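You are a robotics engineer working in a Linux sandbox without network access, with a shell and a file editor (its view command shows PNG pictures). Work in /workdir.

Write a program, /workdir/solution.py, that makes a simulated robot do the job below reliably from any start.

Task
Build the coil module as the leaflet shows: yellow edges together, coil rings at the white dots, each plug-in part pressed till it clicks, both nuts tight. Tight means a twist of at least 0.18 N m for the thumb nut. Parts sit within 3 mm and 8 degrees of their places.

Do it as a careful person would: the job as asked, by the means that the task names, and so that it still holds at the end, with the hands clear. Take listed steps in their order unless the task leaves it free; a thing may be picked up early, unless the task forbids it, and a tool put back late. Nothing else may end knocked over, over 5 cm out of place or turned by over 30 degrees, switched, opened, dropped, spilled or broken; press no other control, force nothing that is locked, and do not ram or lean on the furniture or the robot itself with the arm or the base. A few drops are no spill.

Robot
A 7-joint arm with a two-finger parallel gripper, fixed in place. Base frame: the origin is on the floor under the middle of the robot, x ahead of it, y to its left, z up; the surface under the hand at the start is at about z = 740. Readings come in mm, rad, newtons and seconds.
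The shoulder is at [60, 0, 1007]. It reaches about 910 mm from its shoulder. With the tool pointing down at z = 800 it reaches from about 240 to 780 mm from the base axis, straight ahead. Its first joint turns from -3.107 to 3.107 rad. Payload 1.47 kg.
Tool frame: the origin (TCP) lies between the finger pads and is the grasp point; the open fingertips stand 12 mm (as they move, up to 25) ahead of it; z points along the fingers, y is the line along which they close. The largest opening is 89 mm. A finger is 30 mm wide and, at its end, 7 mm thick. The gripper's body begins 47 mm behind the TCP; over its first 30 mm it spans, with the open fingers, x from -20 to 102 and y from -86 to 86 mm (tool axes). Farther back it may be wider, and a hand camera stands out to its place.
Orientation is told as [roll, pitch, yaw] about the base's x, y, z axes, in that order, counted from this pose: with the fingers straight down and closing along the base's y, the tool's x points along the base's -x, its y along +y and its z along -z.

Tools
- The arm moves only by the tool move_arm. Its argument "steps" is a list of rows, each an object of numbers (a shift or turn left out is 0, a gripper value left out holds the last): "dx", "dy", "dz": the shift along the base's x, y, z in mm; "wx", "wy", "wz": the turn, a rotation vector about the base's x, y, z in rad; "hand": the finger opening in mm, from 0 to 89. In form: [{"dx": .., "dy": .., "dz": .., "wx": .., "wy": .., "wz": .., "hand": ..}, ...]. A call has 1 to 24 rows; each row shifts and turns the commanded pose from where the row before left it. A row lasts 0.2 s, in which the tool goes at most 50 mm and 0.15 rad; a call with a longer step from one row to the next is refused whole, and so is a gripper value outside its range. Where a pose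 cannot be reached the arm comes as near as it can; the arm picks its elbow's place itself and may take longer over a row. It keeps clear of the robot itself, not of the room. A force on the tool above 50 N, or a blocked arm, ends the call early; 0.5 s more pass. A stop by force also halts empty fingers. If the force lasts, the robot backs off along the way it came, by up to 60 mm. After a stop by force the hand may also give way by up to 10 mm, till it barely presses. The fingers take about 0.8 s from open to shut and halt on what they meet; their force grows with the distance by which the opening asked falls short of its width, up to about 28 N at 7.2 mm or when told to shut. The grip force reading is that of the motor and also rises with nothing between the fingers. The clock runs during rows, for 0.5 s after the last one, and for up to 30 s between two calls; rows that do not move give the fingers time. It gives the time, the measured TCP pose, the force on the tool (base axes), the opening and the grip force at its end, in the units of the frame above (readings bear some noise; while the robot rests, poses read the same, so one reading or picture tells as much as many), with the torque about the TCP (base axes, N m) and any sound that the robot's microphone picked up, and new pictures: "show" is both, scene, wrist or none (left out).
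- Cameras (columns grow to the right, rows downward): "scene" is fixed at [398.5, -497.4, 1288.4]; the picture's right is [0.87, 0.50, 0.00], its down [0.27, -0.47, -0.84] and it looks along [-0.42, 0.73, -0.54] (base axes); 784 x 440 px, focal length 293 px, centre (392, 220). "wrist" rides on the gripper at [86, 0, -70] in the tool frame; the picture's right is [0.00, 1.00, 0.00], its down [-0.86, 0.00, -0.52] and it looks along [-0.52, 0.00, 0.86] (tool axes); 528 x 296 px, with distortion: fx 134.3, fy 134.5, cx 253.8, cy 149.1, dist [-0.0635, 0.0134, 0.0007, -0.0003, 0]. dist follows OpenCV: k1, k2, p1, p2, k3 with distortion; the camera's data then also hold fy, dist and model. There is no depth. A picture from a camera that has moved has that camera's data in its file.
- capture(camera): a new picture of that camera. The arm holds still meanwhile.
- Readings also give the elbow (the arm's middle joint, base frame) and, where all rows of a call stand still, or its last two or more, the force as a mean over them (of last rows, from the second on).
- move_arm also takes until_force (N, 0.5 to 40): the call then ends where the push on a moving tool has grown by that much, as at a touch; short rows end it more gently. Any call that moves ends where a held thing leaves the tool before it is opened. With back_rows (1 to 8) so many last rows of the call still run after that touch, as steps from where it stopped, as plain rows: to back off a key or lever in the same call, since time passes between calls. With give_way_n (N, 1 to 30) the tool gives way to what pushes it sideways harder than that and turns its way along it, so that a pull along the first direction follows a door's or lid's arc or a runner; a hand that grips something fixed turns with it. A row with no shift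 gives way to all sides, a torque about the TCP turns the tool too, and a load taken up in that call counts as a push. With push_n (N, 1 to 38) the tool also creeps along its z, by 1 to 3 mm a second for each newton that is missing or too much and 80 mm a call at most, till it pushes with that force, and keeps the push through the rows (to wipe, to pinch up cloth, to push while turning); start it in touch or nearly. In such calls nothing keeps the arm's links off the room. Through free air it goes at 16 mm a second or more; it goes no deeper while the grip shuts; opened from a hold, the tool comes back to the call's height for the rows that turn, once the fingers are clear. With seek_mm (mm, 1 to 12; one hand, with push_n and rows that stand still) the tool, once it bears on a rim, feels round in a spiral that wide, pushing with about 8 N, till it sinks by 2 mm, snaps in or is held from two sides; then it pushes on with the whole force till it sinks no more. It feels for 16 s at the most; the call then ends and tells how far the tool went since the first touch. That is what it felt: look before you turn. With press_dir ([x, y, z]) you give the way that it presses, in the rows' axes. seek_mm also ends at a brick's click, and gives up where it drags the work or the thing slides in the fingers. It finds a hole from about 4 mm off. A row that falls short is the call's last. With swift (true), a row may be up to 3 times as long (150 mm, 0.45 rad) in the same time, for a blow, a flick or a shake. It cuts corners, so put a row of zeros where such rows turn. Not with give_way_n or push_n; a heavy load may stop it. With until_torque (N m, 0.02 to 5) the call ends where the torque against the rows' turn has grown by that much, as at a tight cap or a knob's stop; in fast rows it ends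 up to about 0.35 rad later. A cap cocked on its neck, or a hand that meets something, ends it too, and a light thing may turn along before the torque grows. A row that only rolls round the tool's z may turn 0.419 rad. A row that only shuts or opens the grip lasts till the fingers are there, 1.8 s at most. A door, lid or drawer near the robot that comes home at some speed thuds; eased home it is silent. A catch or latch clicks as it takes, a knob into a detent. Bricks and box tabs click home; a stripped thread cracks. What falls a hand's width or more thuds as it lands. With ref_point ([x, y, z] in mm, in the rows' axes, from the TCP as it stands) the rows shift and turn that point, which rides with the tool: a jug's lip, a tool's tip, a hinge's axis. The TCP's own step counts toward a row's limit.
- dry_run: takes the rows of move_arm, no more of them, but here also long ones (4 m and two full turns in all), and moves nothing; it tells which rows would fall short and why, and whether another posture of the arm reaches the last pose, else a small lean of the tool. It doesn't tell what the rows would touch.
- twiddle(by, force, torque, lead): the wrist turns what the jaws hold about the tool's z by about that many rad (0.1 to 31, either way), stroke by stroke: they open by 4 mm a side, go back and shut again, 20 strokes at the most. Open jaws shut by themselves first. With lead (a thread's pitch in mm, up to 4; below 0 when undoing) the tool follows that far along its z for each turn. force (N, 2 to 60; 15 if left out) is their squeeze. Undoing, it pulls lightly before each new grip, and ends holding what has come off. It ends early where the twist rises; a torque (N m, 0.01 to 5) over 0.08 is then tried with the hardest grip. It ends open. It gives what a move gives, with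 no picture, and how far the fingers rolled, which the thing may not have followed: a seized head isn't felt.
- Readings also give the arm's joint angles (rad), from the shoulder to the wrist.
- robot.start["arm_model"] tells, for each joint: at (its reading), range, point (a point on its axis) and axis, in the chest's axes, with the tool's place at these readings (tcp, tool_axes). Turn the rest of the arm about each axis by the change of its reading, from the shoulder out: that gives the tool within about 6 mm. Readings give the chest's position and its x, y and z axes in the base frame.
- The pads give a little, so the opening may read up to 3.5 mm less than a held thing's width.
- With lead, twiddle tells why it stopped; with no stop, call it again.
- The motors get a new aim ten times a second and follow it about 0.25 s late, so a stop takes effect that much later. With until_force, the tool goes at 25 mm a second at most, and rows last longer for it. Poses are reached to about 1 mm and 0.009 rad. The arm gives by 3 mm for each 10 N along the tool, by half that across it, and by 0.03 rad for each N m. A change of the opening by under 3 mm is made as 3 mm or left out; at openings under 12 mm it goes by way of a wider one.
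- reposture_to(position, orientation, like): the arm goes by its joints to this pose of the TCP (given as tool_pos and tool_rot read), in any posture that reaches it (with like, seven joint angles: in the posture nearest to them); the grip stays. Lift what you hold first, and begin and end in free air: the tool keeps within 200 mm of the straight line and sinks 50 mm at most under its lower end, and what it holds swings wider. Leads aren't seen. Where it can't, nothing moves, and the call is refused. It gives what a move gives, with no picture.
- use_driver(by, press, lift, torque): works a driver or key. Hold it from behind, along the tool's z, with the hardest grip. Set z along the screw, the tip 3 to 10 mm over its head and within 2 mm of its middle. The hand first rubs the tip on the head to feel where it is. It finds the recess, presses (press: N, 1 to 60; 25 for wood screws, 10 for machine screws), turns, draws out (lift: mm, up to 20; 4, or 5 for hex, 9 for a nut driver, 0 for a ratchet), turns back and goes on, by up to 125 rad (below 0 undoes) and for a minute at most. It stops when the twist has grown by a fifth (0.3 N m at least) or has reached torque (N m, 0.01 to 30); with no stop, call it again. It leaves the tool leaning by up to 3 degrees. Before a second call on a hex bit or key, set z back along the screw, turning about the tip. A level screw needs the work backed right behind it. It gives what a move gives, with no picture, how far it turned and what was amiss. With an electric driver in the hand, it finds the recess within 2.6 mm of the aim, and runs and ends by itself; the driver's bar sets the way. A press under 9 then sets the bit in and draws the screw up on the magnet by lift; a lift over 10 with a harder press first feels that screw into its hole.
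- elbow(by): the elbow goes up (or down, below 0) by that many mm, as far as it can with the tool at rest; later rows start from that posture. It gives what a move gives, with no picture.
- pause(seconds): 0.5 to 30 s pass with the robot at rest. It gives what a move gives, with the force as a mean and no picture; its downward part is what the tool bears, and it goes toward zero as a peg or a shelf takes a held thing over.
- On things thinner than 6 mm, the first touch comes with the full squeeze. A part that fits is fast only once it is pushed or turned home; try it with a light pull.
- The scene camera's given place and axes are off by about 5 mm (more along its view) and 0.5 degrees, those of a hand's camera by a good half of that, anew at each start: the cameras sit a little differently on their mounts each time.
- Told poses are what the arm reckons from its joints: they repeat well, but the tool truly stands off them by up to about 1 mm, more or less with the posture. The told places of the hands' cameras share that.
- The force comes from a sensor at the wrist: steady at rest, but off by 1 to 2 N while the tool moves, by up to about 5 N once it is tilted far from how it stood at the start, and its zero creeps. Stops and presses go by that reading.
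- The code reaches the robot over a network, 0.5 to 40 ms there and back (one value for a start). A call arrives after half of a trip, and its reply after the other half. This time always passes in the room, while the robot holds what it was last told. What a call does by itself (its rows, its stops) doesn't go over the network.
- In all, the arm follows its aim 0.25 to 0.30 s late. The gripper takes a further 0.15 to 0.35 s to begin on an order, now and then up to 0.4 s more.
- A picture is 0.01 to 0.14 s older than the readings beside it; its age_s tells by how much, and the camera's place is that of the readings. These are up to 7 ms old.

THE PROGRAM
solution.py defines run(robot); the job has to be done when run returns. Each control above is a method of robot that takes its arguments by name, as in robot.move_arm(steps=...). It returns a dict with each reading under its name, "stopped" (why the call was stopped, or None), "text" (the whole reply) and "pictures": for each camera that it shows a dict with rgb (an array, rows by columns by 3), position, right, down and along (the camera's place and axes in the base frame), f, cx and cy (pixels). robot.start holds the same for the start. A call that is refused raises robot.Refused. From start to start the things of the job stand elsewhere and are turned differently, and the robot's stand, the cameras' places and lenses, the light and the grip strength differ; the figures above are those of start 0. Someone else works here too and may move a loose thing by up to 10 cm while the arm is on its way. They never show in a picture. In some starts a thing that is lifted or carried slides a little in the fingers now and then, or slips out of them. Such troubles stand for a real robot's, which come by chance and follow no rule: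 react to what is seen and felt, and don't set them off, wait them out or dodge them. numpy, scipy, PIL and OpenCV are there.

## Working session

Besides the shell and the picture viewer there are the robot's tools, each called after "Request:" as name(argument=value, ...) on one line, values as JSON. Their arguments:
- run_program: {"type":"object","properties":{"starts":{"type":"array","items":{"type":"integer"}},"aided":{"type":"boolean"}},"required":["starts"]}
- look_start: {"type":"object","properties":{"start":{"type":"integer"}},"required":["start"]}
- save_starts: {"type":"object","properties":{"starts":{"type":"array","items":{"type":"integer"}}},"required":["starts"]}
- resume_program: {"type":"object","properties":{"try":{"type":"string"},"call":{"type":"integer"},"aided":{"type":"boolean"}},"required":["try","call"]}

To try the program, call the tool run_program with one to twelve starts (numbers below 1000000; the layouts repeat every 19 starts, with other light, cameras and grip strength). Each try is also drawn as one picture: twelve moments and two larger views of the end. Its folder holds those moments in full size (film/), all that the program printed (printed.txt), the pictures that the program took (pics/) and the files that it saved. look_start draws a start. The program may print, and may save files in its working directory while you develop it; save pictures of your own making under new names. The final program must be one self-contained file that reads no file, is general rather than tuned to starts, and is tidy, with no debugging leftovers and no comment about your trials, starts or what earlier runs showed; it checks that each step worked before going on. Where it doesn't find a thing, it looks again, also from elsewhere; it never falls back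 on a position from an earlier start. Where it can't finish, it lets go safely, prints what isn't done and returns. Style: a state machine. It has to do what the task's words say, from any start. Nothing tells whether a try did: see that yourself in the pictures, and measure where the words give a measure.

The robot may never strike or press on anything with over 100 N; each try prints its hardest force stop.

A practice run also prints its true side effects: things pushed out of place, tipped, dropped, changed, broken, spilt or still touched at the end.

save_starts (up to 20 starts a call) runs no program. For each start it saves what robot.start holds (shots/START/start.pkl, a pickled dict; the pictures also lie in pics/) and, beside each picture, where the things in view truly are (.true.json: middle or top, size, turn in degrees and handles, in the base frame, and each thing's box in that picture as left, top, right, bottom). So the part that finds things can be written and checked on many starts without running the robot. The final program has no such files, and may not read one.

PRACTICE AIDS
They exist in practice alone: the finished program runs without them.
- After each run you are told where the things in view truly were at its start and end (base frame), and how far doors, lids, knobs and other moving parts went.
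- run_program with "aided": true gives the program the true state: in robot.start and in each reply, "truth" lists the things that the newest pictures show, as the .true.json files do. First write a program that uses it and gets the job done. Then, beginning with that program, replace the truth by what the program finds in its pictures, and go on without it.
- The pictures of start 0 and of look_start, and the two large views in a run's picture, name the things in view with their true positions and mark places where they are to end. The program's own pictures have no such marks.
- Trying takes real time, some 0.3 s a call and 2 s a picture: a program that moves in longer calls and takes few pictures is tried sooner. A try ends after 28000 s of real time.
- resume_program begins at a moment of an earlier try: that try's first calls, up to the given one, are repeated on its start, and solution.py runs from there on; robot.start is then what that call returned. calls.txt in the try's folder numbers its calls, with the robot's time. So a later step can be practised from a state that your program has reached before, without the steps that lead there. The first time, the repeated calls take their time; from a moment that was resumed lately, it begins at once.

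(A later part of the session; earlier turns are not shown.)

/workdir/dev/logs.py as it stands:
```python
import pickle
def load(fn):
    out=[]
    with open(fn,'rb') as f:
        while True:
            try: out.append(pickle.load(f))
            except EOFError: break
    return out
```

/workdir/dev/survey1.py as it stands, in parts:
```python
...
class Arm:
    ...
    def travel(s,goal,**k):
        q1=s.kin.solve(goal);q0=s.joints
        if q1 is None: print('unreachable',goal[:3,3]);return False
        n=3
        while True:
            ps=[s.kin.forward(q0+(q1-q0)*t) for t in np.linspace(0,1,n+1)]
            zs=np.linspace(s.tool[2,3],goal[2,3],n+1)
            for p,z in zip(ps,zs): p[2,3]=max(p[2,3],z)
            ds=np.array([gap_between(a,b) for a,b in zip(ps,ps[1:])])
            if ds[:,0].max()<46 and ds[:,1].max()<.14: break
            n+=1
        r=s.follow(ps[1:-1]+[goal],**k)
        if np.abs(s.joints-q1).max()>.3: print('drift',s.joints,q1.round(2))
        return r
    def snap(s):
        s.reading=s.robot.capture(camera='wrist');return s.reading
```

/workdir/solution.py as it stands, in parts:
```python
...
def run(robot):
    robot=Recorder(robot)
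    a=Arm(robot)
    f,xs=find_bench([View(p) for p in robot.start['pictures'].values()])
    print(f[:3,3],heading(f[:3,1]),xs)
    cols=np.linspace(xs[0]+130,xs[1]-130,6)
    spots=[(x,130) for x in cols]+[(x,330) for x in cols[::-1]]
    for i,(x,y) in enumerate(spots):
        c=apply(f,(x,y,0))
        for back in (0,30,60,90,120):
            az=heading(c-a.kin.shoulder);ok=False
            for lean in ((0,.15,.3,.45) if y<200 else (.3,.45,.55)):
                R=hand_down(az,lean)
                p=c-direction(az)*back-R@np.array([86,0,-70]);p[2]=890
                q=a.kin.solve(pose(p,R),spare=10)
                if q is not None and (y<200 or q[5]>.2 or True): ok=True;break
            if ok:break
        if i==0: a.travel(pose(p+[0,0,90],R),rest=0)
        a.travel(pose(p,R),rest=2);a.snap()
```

Request:
run_program(starts=[0,1,2,3,4,5,6,7], aided=true)

```text
start 0: the program crashed; ended at 5 s after 3 calls; force stops 0; side effects: none; picture: runs/007_start0/film.png
truly, at the start (base frame, mm): module chassis middle [455.0, 424.0, 796.0], turned -43.0 degrees; circuit board middle [259.0, 731.0, 773.0], turned -123.0 degrees; spacer sleeve middle [283.0, 321.0, 788.0], turned -44.0 degrees; spacer sleeve middle [412.0, 196.0, 788.0], turned -44.0 degrees; guard cover middle [758.0, 196.0, 772.0], turned 135.0 degrees; plug-in coil middle [-46.0, 587.0, 747.0], turned 23.0 degrees; plug-in coil middle [-10.0, 512.0, 747.0], turned -159.0 degrees; plug-in coil middle [105.0, 485.0, 783.0], turned -47.0 degrees; plug-in coil middle [118.0, 404.0, 751.0], turned -46.0 degrees; plug-in coil middle [55.0, 608.0, 783.0], turned -47.0 degrees; plug-in coil middle [97.0, 563.0, 783.0], turned -47.0 degrees; plug-in coil middle [140.0, 518.0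, 783.0], turned -47.0 degrees; plug-in coil middle [208.0, 477.0, 754.0], turned -39.0 degrees; capacitor middle [684.0, 81.0, 749.0], turned -162.0 degrees; capacitor middle [595.0, 7.0, 749.0], turned 176.0 degrees; relay middle [365.0, 333.0, 746.0], turned -49.0 degrees
truly, at the end (base frame, mm): module chassis middle [455.0, 424.0, 796.0], turned -43.0 degrees; circuit board middle [259.0, 731.0, 773.0], turned -123.0 degrees; spacer sleeve middle [283.0, 321.0, 788.0], turned -44.0 degrees; spacer sleeve middle [412.0, 196.0, 788.0], turned -44.0 degrees; guard cover middle [758.0, 196.0, 772.0], turned 135.0 degrees; plug-in coil middle [-46.0, 587.0, 747.0], turned 23.0 degrees; plug-in coil middle [-10.0, 512.0, 747.0], turned -159.0 degrees; plug-in coil middle [105.0, 485.0, 783.0], turned -47.0 degrees; plug-in coil middle [118.0, 404.0, 751.0], turned -46.0 degrees; plug-in coil middle [55.0, 608.0, 783.0], turned -47.0 degrees; plug-in coil middle [97.0, 563.0, 783.0], turned -47.0 degrees; plug-in coil middle [140.0, 518.0, 783.0], turned -47.0 degrees; plug-in coil middle [208.0, 477.0, 754.0], turned -39.0 degrees; capacitor middle [684.0, 81.0, 749.0], turned -162.0 degrees; capacitor middle [595.0, 7.0, 749.0], turned 176.0 degrees; relay middle [365.0, 333.0, 746.0], turned -49.0 degrees
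[244.37 244.37 740.  ] 0.7853981633974484 [-614.39801111  619.42554032]
Traceback (most recent call last):
  File "solution.py", line 294, in run
    a.travel(pose(p,R),rest=2);a.snap()
    ~~~~~~~~^^^^^^^^^^^^^^^^^^
  File "solution.py", line 242, in travel
    q1=s.kin.solve(goal);q0=s.joints
                            ^^^^^^^^
  File "solution.py", line 225, in joints
    def joints(s): return np.array(s.reading['joint angles'])
                                   ~~~~~~~~~^^^^^^^^^^^^^^^^
KeyError: 'joint angles'

start 1: the program crashed; ended at 6 s after 3 calls; force stops 0; side effects: none; picture: runs/007_start1/film.png
truly, at the start (base frame, mm): module chassis middle [371.0, 488.0, 796.0], turned -45.0 degrees; circuit board middle [166.0, 732.0, 776.0], turned -45.0 degrees; spacer sleeve middle [172.0, 443.0, 788.0], turned -45.0 degrees; spacer sleeve middle [300.0, 317.0, 788.0], turned -45.0 degrees; guard cover middle [608.0, 265.0, 772.0], turned -43.0 degrees; plug-in coil middle [-91.0, 610.0, 747.0], turned 146.0 degrees; plug-in coil middle [20.0, 594.0, 783.0], turned -45.0 degrees; plug-in coil middle [-9.0, 526.0, 747.0], turned -48.0 degrees; plug-in coil middle [64.0, 492.0, 753.0], turned 51.0 degrees; plug-in coil middle [10.0, 672.0, 783.0], turned -45.0 degrees; plug-in coil middle [85.0, 660.0, 752.0], turned -43.0 degrees; plug-in coil middle [98.0, 584.0, 783.0], turned -45.0 degrees; plug-in coil middle [142.0, 540.0, 783.0], turned -45.0 degrees; capacitor middle [509.0, 78.0, 749.0], turned 175.0 degrees; capacitor middle [373.0, 150.0, 749.0], turned -27.0 degrees; relay middle [648.0, 419.0, 746.0], turned -180.0 degrees
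truly, at the end (base frame, mm): module chassis middle [371.0, 488.0, 796.0], turned -45.0 degrees; circuit board middle [166.0, 732.0, 776.0], turned -45.0 degrees; spacer sleeve middle [172.0, 443.0, 788.0], turned -45.0 degrees; spacer sleeve middle [300.0, 317.0, 788.0], turned -45.0 degrees; guard cover middle [608.0, 265.0, 772.0], turned -43.0 degrees; plug-in coil middle [-91.0, 610.0, 747.0], turned 146.0 degrees; plug-in coil middle [20.0, 594.0, 783.0], turned -45.0 degrees; plug-in coil middle [-9.0, 526.0, 747.0], turned -48.0 degrees; plug-in coil middle [64.0, 492.0, 753.0], turned 51.0 degrees; plug-in coil middle [10.0, 672.0, 783.0], turned -45.0 degrees; plug-in coil middle [85.0, 660.0, 752.0], turned -43.0 degrees; plug-in coil middle [98.0, 584.0, 783.0], turned -45.0 degrees; plug-in coil middle [142.0, 540.0, 783.0], turned -45.0 degrees; capacitor middle [509.0, 78.0, 749.0], turned 175.0 degrees; capacitor middle [373.0, 150.0, 749.0], turned -27.0 degrees; relay middle [648.0, 419.0, 746.0], turned -180.0 degrees
[239. 239. 740.] 0.7853981633974484 [-683.06515063  517.60216383]
Traceback (most recent call last):
  File "solution.py", line 294, in run
    a.travel(pose(p,R),rest=2);a.snap()
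    ~~~~~~~~^^^^^^^^^^^^^^^^^^
  File "solution.py", line 242, in travel
    q1=s.kin.solve(goal);q0=s.joints
                            ^^^^^^^^
  File "solution.py", line 225, in joints
    def joints(s): return np.array(s.reading['joint angles'])
                                   ~~~~~~~~~^^^^^^^^^^^^^^^^
KeyError: 'joint angles'

start 2: the program crashed; ended at 7 s after 3 calls; force stops 0; side effects: none; picture: runs/007_start2/film.png
truly, at the start (base frame, mm): module chassis middle [448.0, 444.0, 796.0], turned -41.0 degrees; circuit board middle [244.0, 767.0, 774.0], turned 163.0 degrees; spacer sleeve middle [262.0, 353.0, 788.0], turned -45.0 degrees; spacer sleeve middle [389.0, 226.0, 788.0], turned -45.0 degrees; guard cover middle [802.0, 230.0, 770.0], turned 12.0 degrees; plug-in coil middle [-4.0, 548.0, 747.0], turned -169.0 degrees; plug-in coil middle [91.0, 523.0, 783.0], turned -45.0 degrees; plug-in coil middle [61.0, 450.0, 747.0], turned -29.0 degrees; plug-in coil middle [155.0, 355.0, 747.0], turned -96.0 degrees; plug-in coil middle [81.0, 601.0, 783.0], turned -45.0 degrees; plug-in coil middle [125.0, 557.0, 783.0], turned -45.0 degrees; plug-in coil middle [168.0, 513.0, 783.0], turned -45.0 degrees; plug-in coil middle [247.0, 428.0, 753.0], turned -123.0 degrees; capacitor middle [511.0, 18.0, 749.0], turned 127.0 degrees; capacitor middle [303.0, 396.0, 749.0], turned 165.0 degrees; relay middle [574.0, 78.0, 756.0], turned -144.0 degrees
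truly, at the end (base frame, mm): module chassis middle [448.0, 444.0, 796.0], turned -41.0 degrees; circuit board middle [244.0, 767.0, 774.0], turned 163.0 degrees; spacer sleeve middle [262.0, 353.0, 788.0], turned -45.0 degrees; spacer sleeve middle [389.0, 226.0, 788.0], turned -45.0 degrees; guard cover middle [802.0, 230.0, 770.0], turned 12.0 degrees; plug-in coil middle [-4.0, 548.0, 747.0], turned -169.0 degrees; plug-in coil middle [91.0, 523.0, 783.0], turned -45.0 degrees; plug-in coil middle [61.0, 450.0, 747.0], turned -29.0 degrees; plug-in coil middle [155.0, 355.0, 747.0], turned -96.0 degrees; plug-in coil middle [81.0, 601.0, 783.0], turned -45.0 degrees; plug-in coil middle [125.0, 557.0, 783.0], turned -45.0 degrees; plug-in coil middle [168.0, 513.0, 783.0], turned -45.0 degrees; plug-in coil middle [247.0, 428.0, 753.0], turned -123.0 degrees; capacitor middle [511.0, 18.0, 749.0], turned 127.0 degrees; capacitor middle [303.0, 396.0, 749.0], turned 165.0 degrees; relay middle [574.0, 78.0, 756.0], turned -144.0 degrees
[236. 236. 740.] 0.7853981633974484 [-598.21233688  610.94025895]
Traceback (most recent call last):
  File "solution.py", line 294, in run
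    a.travel(pose(p,R),rest=2);a.snap()
    ~~~~~~~~^^^^^^^^^^^^^^^^^^
  File "solution.py", line 242, in travel
    q1=s.kin.solve(goal);q0=s.joints
                            ^^^^^^^^
  File "solution.py", line 225, in joints
    def joints(s): return np.array(s.reading['joint angles'])
                                   ~~~~~~~~~^^^^^^^^^^^^^^^^
KeyError: 'joint angles'

start 3: the program crashed; ended at 6 s after 3 calls; force stops 0; side effects: none; picture: runs/007_start3/film.png
truly, at the start (base frame, mm): module chassis middle [436.0, 444.0, 796.0], turned -50.0 degrees; circuit board middle [213.0, 719.0, 776.0], turned 134.0 degrees; spacer sleeve middle [213.0, 408.0, 788.0], turned -35.0 degrees; spacer sleeve middle [361.0, 305.0, 788.0], turned -35.0 degrees; guard cover middle [751.0, 333.0, 765.0], turned -147.0 degrees; plug-in coil middle [-65.0, 590.0, 747.0], turned 147.0 degrees; plug-in coil middle [57.0, 561.0, 783.0], turned -37.0 degrees; plug-in coil middle [106.0, 523.0, 783.0], turned -37.0 degrees; plug-in coil middle [101.0, 462.0, 748.0], turned -6.0 degrees; plug-in coil middle [37.0, 636.0, 783.0], turned -37.0 degrees; plug-in coil middle [86.0, 599.0, 783.0], turned -37.0 degrees; plug-in coil middle [135.0, 561.0, 783.0], turned -37.0 degrees; plug-in coil middle [185.0, 523.0, 783.0], turned -37.0 degrees; capacitor middle [450.0, 92.0, 749.0], turned -142.0 degrees; capacitor middle [359.0, 145.0, 749.0], turned -166.0 degrees; relay middle [252.0, 278.0, 746.0], turned -40.0 degrees
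truly, at the end (base frame, mm): module chassis middle [436.0, 444.0, 796.0], turned -50.0 degrees; circuit board middle [213.0, 719.0, 776.0], turned 134.0 degrees; spacer sleeve middle [213.0, 408.0, 788.0], turned -35.0 degrees; spacer sleeve middle [361.0, 305.0, 788.0], turned -35.0 degrees; guard cover middle [751.0, 333.0, 765.0], turned -147.0 degrees; plug-in coil middle [-65.0, 590.0, 747.0], turned 147.0 degrees; plug-in coil middle [57.0, 561.0, 783.0], turned -37.0 degrees; plug-in coil middle [106.0, 523.0, 783.0], turned -37.0 degrees; plug-in coil middle [101.0, 462.0, 748.0], turned -6.0 degrees; plug-in coil middle [37.0, 636.0, 783.0], turned -37.0 degrees; plug-in coil middle [86.0, 599.0, 783.0], turned -37.0 degrees; plug-in coil middle [135.0, 561.0, 783.0], turned -37.0 degrees; plug-in coil middle [185.0, 523.0, 783.0], turned -37.0 degrees; capacitor middle [450.0, 92.0, 749.0], turned -142.0 degrees; capacitor middle [359.0, 145.0, 749.0], turned -166.0 degrees; relay middle [252.0, 278.0, 746.0], turned -40.0 degrees
[242.61469639 246.88650869 740.        ] 0.79412480965742 [-627.39020415  556.56966008]
Traceback (most recent call last):
  File "solution.py", line 294, in run
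    a.travel(pose(p,R),rest=2);a.snap()
    ~~~~~~~~^^^^^^^^^^^^^^^^^^
  File "solution.py", line 242, in travel
    q1=s.kin.solve(goal);q0=s.joints
                            ^^^^^^^^
  File "solution.py", line 225, in joints
    def joints(s): return np.array(s.reading['joint angles'])
                                   ~~~~~~~~~^^^^^^^^^^^^^^^^
KeyError: 'joint angles'

start 4: the program crashed; ended at 9 s after 4 calls; force stops 0; side effects: none; picture: runs/007_start4/film.png
truly, at the start (base frame, mm): module chassis middle [646.0, -44.0, 796.0], turned -87.0 degrees; circuit board middle [642.0, 284.0, 772.0], turned 179.0 degrees; spacer sleeve middle [444.0, -23.0, 788.0], turned -73.0 degrees; spacer sleeve middle [496.0, -196.0, 788.0], turned -73.0 degrees; guard cover middle [647.0, -383.0, 772.0], turned -86.0 degrees; plug-in coil middle [464.0, 397.0, 747.0], turned 166.0 degrees; plug-in coil middle [434.0, 256.0, 783.0], turned -90.0 degrees; plug-in coil middle [392.0, 190.0, 747.0], turned -17.0 degrees; plug-in coil middle [383.0, 111.0, 748.0], turned -52.0 degrees; plug-in coil middle [482.0, 318.0, 783.0], turned -90.0 degrees; plug-in coil middle [482.0, 256.0, 783.0], turned -90.0 degrees; plug-in coil middle [526.0, 156.0, 752.0], turned -92.0 degrees; plug-in coil middle [482.0, 132.0, 783.0], turned -90.0 degrees; capacitor middle [351.0, -137.0, 749.0], turned 56.0 degrees; capacitor middle [381.0, -358.0, 749.0], turned -172.0 degrees; relay middle [411.0, -519.0, 746.0], turned -34.0 degrees
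truly, at the end (base frame, mm): module chassis middle [646.0, -44.0, 796.0], turned -87.0 degrees; circuit board middle [642.0, 284.0, 772.0], turned 179.0 degrees; spacer sleeve middle [444.0, -23.0, 788.0], turned -73.0 degrees; spacer sleeve middle [496.0, -196.0, 788.0], turned -73.0 degrees; guard cover middle [647.0, -383.0, 772.0], turned -86.0 degrees; plug-in coil middle [464.0, 397.0, 747.0], turned 166.0 degrees; plug-in coil middle [434.0, 256.0, 783.0], turned -90.0 degrees; plug-in coil middle [392.0, 190.0, 747.0], turned -17.0 degrees; plug-in coil middle [383.0, 111.0, 748.0], turned -52.0 degrees; plug-in coil middle [482.0, 318.0, 783.0], turned -90.0 degrees; plug-in coil middle [482.0, 256.0, 783.0], turned -90.0 degrees; plug-in coil middle [526.0, 156.0, 752.0], turned -92.0 degrees; plug-in coil middle [482.0, 132.0, 783.0], turned -90.0 degrees; capacitor middle [351.0, -137.0, 749.0], turned 56.0 degrees; capacitor middle [381.0, -358.0, 749.0], turned -172.0 degrees; relay middle [411.0, -519.0, 746.0], turned -34.0 degrees
[338.   0. 740.] 6.123233995736766e-17 [-536.  700.]
drift [ 0.447  0.063  0.347  1.937 -0.026  1.15   0.019] [ 0.78  0.06  0.    1.93  0.    1.15 -0.  ]
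drift [ 0.45   0.166  0.342  2.079 -0.061  0.909  0.042] [ 0.78  0.15  0.    2.08  0.    0.9  -0.  ]
Traceback (most recent call last):
  File "solution.py", line 294, in run
    a.travel(pose(p,R),rest=2);a.snap()
    ~~~~~~~~^^^^^^^^^^^^^^^^^^
  File "solution.py", line 242, in travel
    q1=s.kin.solve(goal);q0=s.joints
                            ^^^^^^^^
  File "solution.py", line 225, in joints
    def joints(s): return np.array(s.reading['joint angles'])
                                   ~~~~~~~~~^^^^^^^^^^^^^^^^
KeyError: 'joint angles'

start 5: the program crashed; ended at 6 s after 3 calls; force stops 0; side effects: none; picture: runs/007_start5/film.png
truly, at the start (base frame, mm): module chassis middle [405.0, 399.0, 796.0], turned -48.0 degrees; circuit board middle [156.0, 733.0, 776.0], turned -47.0 degrees; spacer sleeve middle [226.0, 318.0, 788.0], turned -45.0 degrees; spacer sleeve middle [354.0, 191.0, 788.0], turned -45.0 degrees; guard cover middle [723.0, 144.0, 772.0], turned 90.0 degrees; plug-in coil middle [-27.0, 500.0, 747.0], turned 164.0 degrees; plug-in coil middle [34.0, 448.0, 752.0], turned 105.0 degrees; plug-in coil middle [90.0, 469.0, 783.0], turned -43.0 degrees; plug-in coil middle [135.0, 426.0, 783.0], turned -43.0 degrees; plug-in coil middle [-15.0, 640.0, 752.0], turned -12.0 degrees; plug-in coil middle [146.0, 562.0, 751.0], turned 81.0 degrees; plug-in coil middle [123.0, 504.0, 783.0], turned -43.0 degrees; plug-in coil middle [200.0, 538.0, 750.0], turned 172.0 degrees; capacitor middle [418.0, 202.0, 749.0], turned -9.0 degrees; capacitor middle [350.0, 275.0, 749.0], turned 45.0 degrees; relay middle [569.0, -52.0, 746.0], turned 174.0 degrees
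truly, at the end (base frame, mm): module chassis middle [405.0, 399.0, 796.0], turned -48.0 degrees; circuit board middle [156.0, 733.0, 776.0], turned -47.0 degrees; spacer sleeve middle [226.0, 318.0, 788.0], turned -45.0 degrees; spacer sleeve middle [354.0, 191.0, 788.0], turned -45.0 degrees; guard cover middle [723.0, 144.0, 772.0], turned 90.0 degrees; plug-in coil middle [-27.0, 500.0, 747.0], turned 164.0 degrees; plug-in coil middle [34.0, 448.0, 752.0], turned 105.0 degrees; plug-in coil middle [90.0, 469.0, 783.0], turned -43.0 degrees; plug-in coil middle [135.0, 426.0, 783.0], turned -43.0 degrees; plug-in coil middle [-15.0, 640.0, 752.0], turned -12.0 degrees; plug-in coil middle [146.0, 562.0, 751.0], turned 81.0 degrees; plug-in coil middle [123.0, 504.0, 783.0], turned -43.0 degrees; plug-in coil middle [200.0, 538.0, 750.0], turned 172.0 degrees; capacitor middle [418.0, 202.0, 749.0], turned -9.0 degrees; capacitor middle [350.0, 275.0, 749.0], turned 45.0 degrees; relay middle [569.0, -52.0, 746.0], turned 174.0 degrees
[206. 206. 740.] 0.7853981633974484 [-585.48441482  619.42554032]
drift [ 1.223  0.264  0.545  1.714 -0.147  1.208  0.105] [ 1.71  0.23  0.    1.72  0.    1.19 -0.  ]
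drift [ 1.271  0.337  0.482  1.881 -0.187  0.962  0.12 ] [ 1.71  0.31  0.    1.87  0.    0.96 -0.  ]
Traceback (most recent call last):
  File "solution.py", line 294, in run
    a.travel(pose(p,R),rest=2);a.snap()
    ~~~~~~~~^^^^^^^^^^^^^^^^^^
  File "solution.py", line 242, in travel
    q1=s.kin.solve(goal);q0=s.joints
                            ^^^^^^^^
  File "solution.py", line 225, in joints
    def joints(s): return np.array(s.reading['joint angles'])
                                   ~~~~~~~~~^^^^^^^^^^^^^^^^
KeyError: 'joint angles'

start 6: the program crashed; ended at 5 s after 3 calls; force stops 0; side effects: none; picture: runs/007_start6/film.png
truly, at the start (base frame, mm): module chassis middle [396.0, 467.0, 796.0], turned -46.0 degrees; circuit board middle [195.0, 794.0, 776.0], turned -174.0 degrees; spacer sleeve middle [235.0, 424.0, 788.0], turned -47.0 degrees; spacer sleeve middle [357.0, 291.0, 788.0], turned -47.0 degrees; guard cover middle [645.0, 256.0, 772.0], turned -44.0 degrees; plug-in coil middle [-70.0, 608.0, 754.0], turned 35.0 degrees; plug-in coil middle [-28.0, 550.0, 747.0], turned 63.0 degrees; plug-in coil middle [73.0, 541.0, 783.0], turned -37.0 degrees; plug-in coil middle [111.0, 460.0, 749.0], turned -151.0 degrees; plug-in coil middle [-20.0, 684.0, 751.0], turned 54.0 degrees; plug-in coil middle [53.0, 617.0, 783.0], turned -37.0 degrees; plug-in coil middle [102.0, 579.0, 783.0], turned -37.0 degrees; plug-in coil middle [161.0, 520.0, 758.0], turned -139.0 degrees; capacitor middle [578.0, 174.0, 749.0], turned -102.0 degrees; capacitor middle [272.0, 243.0, 749.0], turned -10.0 degrees; relay middle [443.0, 74.0, 746.0], turned 13.0 degrees
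truly, at the end (base frame, mm): module chassis middle [396.0, 467.0, 796.0], turned -46.0 degrees; circuit board middle [195.0, 794.0, 776.0], turned -174.0 degrees; spacer sleeve middle [235.0, 424.0, 788.0], turned -47.0 degrees; spacer sleeve middle [357.0, 291.0, 788.0], turned -47.0 degrees; guard cover middle [645.0, 256.0, 772.0], turned -44.0 degrees; plug-in coil middle [-70.0, 608.0, 754.0], turned 35.0 degrees; plug-in coil middle [-28.0, 550.0, 747.0], turned 63.0 degrees; plug-in coil middle [73.0, 541.0, 783.0], turned -37.0 degrees; plug-in coil middle [111.0, 460.0, 749.0], turned -151.0 degrees; plug-in coil middle [-20.0, 684.0, 751.0], turned 54.0 degrees; plug-in coil middle [53.0, 617.0, 783.0], turned -37.0 degrees; plug-in coil middle [102.0, 579.0, 783.0], turned -37.0 degrees; plug-in coil middle [161.0, 520.0, 758.0], turned -139.0 degrees; capacitor middle [578.0, 174.0, 749.0], turned -102.0 degrees; capacitor middle [272.0, 243.0, 749.0], turned -10.0 degrees; relay middle [443.0, 74.0, 746.0], turned 13.0 degrees
[247.56101471 234.92663106 740.        ] 0.7592182246175334 [-645.9753623   561.90422341]
Traceback (most recent call last):
  File "solution.py", line 294, in run
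    a.travel(pose(p,R),rest=2);a.snap()
    ~~~~~~~~^^^^^^^^^^^^^^^^^^
  File "solution.py", line 242, in travel
    q1=s.kin.solve(goal);q0=s.joints
                            ^^^^^^^^
  File "solution.py", line 225, in joints
    def joints(s): return np.array(s.reading['joint angles'])
                                   ~~~~~~~~~^^^^^^^^^^^^^^^^
KeyError: 'joint angles'

start 7: the program crashed; ended at 4 s after 2 calls; force stops 0; side effects: none; picture: runs/007_start7/film.png
truly, at the start (base frame, mm): module chassis middle [462.0, 577.0, 796.0], turned -45.0 degrees; circuit board middle [265.0, 794.0, 772.0], turned -127.0 degrees; spacer sleeve middle [331.0, 517.0, 788.0], turned -50.0 degrees; spacer sleeve middle [445.0, 378.0, 788.0], turned -50.0 degrees; guard cover middle [732.0, 359.0, 772.0], turned -43.0 degrees; plug-in coil middle [-12.0, 654.0, 745.0], turned -74.0 degrees; plug-in coil middle [57.0, 613.0, 747.0], turned 166.0 degrees; plug-in coil middle [170.0, 585.0, 783.0], turned -45.0 degrees; plug-in coil middle [203.0, 491.0, 751.0], turned -37.0 degrees; plug-in coil middle [46.0, 745.0, 747.0], turned 123.0 degrees; plug-in coil middle [160.0, 663.0, 783.0], turned -45.0 degrees; plug-in coil middle [204.0, 619.0, 783.0], turned -45.0 degrees; plug-in coil middle [247.0, 576.0, 783.0], turned -45.0 degrees; capacitor middle [682.0, 108.0, 749.0], turned 130.0 degrees; capacitor middle [587.0, 366.0, 749.0], turned -51.0 degrees; relay middle [583.0, 113.0, 746.0], turned -22.0 degrees
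truly, at the end (base frame, mm): module chassis middle [462.0, 577.0, 796.0], turned -45.0 degrees; circuit board middle [265.0, 794.0, 772.0], turned -127.0 degrees; spacer sleeve middle [331.0, 517.0, 788.0], turned -50.0 degrees; spacer sleeve middle [445.0, 378.0, 788.0], turned -50.0 degrees; guard cover middle [732.0, 359.0, 772.0], turned -43.0 degrees; plug-in coil middle [-12.0, 654.0, 745.0], turned -74.0 degrees; plug-in coil middle [57.0, 613.0, 747.0], turned 166.0 degrees; plug-in coil middle [170.0, 585.0, 783.0], turned -45.0 degrees; plug-in coil middle [203.0, 491.0, 751.0], turned -37.0 degrees; plug-in coil middle [46.0, 745.0, 747.0], turned 123.0 degrees; plug-in coil middle [160.0, 663.0, 783.0], turned -45.0 degrees; plug-in coil middle [204.0, 619.0, 783.0], turned -45.0 degrees; plug-in coil middle [247.0, 576.0, 783.0], turned -45.0 degrees; capacitor middle [682.0, 108.0, 749.0], turned 130.0 degrees; capacitor middle [587.0, 366.0, 749.0], turned -51.0 degrees; relay middle [583.0, 113.0, 746.0], turned -22.0 degrees
[314. 314. 740.] 0.7853981633974484 [-695.79307269  560.0285707 ]
unreachable [ 10.85601729 731.59472005 980.        ]
Traceback (most recent call last):
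  File "solution.py", line 294, in run
    a.travel(pose(p,R),rest=2);a.snap()
    ~~~~~~~~^^^^^^^^^^^^^^^^^^
  File "solution.py", line 242, in travel
    q1=s.kin.solve(goal);q0=s.joints
                            ^^^^^^^^
  File "solution.py", line 225, in joints
    def joints(s): return np.array(s.reading['joint angles'])
                                   ~~~~~~~~~^^^^^^^^^^^^^^^^
KeyError: 'joint angles'
```

```bash
cd /workdir; ls runs; for d in runs/00[7-9]* runs/01*; do stat -c '%y' $d/solution.py $d/printed.txt | cut -c12-19 | tr '\n' ' '; echo $d; done
```

```text
002_start1
003_start0
004_start0
005_start0
006_start0
007_start0
007_start1
007_start2
007_start3
007_start4
007_start5
007_start6
007_start7
10:02:28 10:02:35 runs/007_start0
10:02:31 10:02:40 runs/007_start1
10:02:01 10:02:11 runs/007_start2
10:01:57 10:02:05 runs/007_start3
10:01:58 10:02:09 runs/007_start4
10:02:00 10:02:09 runs/007_start5
10:02:31 10:02:39 runs/007_start6
10:02:29 10:02:35 runs/007_start7
runs/01*stat: cannot statx 'runs/01*/solution.py': No such file or directory
stat: cannot statx 'runs/01*/printed.txt': No such file or directory
```

```bash
cd /workdir && python3 - <<'E'
import sys;sys.path.insert(0,'dev')
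from logs import load
L=load('runs/007_start0/log.pkl')
print({k:(v if k not in('pictures','truth') else 0) for k,v in L[-1][2].items()})
E
sed -i "s/s.reading=s.robot.capture(camera='wrist');return s.reading/return s.robot.capture(camera='wrist')/" dev/survey1.py solution.py
sed -i "s/print('drift',s.joints,q1.round(2))/print('drift',s.joints[2],end=' ')/" dev/survey1.py solution.py
sed -i "s/if i==0: a.travel(pose(p+\[0,0,90\],R),rest=0)/if i==0: a.travel(pose(p+[0,0,60]-direction(az)*40,R),rest=0)/" solution.py
```

```text
{'stopped': None, 'text': 'taken', 'taken': '', 'truth': 0, 'pictures': 0}
```

Request:
run_program(starts=[7], aided=true)

```text
start 7: the program ran to its end; ended at 27 s after 25 calls; force stops 0; side effects: none; picture: runs/008_start7/film.png
truly, at the start (base frame, mm): module chassis middle [462.0, 577.0, 796.0], turned -45.0 degrees; circuit board middle [265.0, 794.0, 772.0], turned -127.0 degrees; spacer sleeve middle [331.0, 517.0, 788.0], turned -50.0 degrees; spacer sleeve middle [445.0, 378.0, 788.0], turned -50.0 degrees; guard cover middle [732.0, 359.0, 772.0], turned -43.0 degrees; plug-in coil middle [-12.0, 654.0, 745.0], turned -74.0 degrees; plug-in coil middle [57.0, 613.0, 747.0], turned 166.0 degrees; plug-in coil middle [170.0, 585.0, 783.0], turned -45.0 degrees; plug-in coil middle [203.0, 491.0, 751.0], turned -37.0 degrees; plug-in coil middle [46.0, 745.0, 747.0], turned 123.0 degrees; plug-in coil middle [160.0, 663.0, 783.0], turned -45.0 degrees; plug-in coil middle [204.0, 619.0, 783.0], turned -45.0 degrees; plug-in coil middle [247.0, 576.0, 783.0], turned -45.0 degrees; capacitor middle [682.0, 108.0, 749.0], turned 130.0 degrees; capacitor middle [587.0, 366.0, 749.0], turned -51.0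 degrees; relay middle [583.0, 113.0, 746.0], turned -22.0 degrees
truly, at the end (base frame, mm): module chassis middle [462.0, 577.0, 796.0], turned -45.0 degrees; circuit board middle [265.0, 794.0, 772.0], turned -127.0 degrees; spacer sleeve middle [331.0, 517.0, 788.0], turned -50.0 degrees; spacer sleeve middle [445.0, 378.0, 788.0], turned -50.0 degrees; guard cover middle [732.0, 359.0, 772.0], turned -43.0 degrees; plug-in coil middle [-12.0, 654.0, 745.0], turned -74.0 degrees; plug-in coil middle [57.0, 613.0, 747.0], turned 166.0 degrees; plug-in coil middle [170.0, 585.0, 783.0], turned -45.0 degrees; plug-in coil middle [203.0, 491.0, 751.0], turned -37.0 degrees; plug-in coil middle [46.0, 745.0, 747.0], turned 123.0 degrees; plug-in coil middle [160.0, 663.0, 783.0], turned -45.0 degrees; plug-in coil middle [204.0, 619.0, 783.0], turned -45.0 degrees; plug-in coil middle [247.0, 576.0, 783.0], turned -45.0 degrees; capacitor middle [682.0, 108.0, 749.0], turned 130.0 degrees; capacitor middle [587.0, 366.0, 749.0], turned -51.0 degrees; relay middle [583.0, 113.0, 746.0], turned -22.0 degrees
[314. 314. 740.] 0.7853981633974484 [-695.79307269  560.0285707 ]
drift -0.309 drift -0.459 drift -0.588 drift -0.403 drift -0.412 drift -0.353
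```

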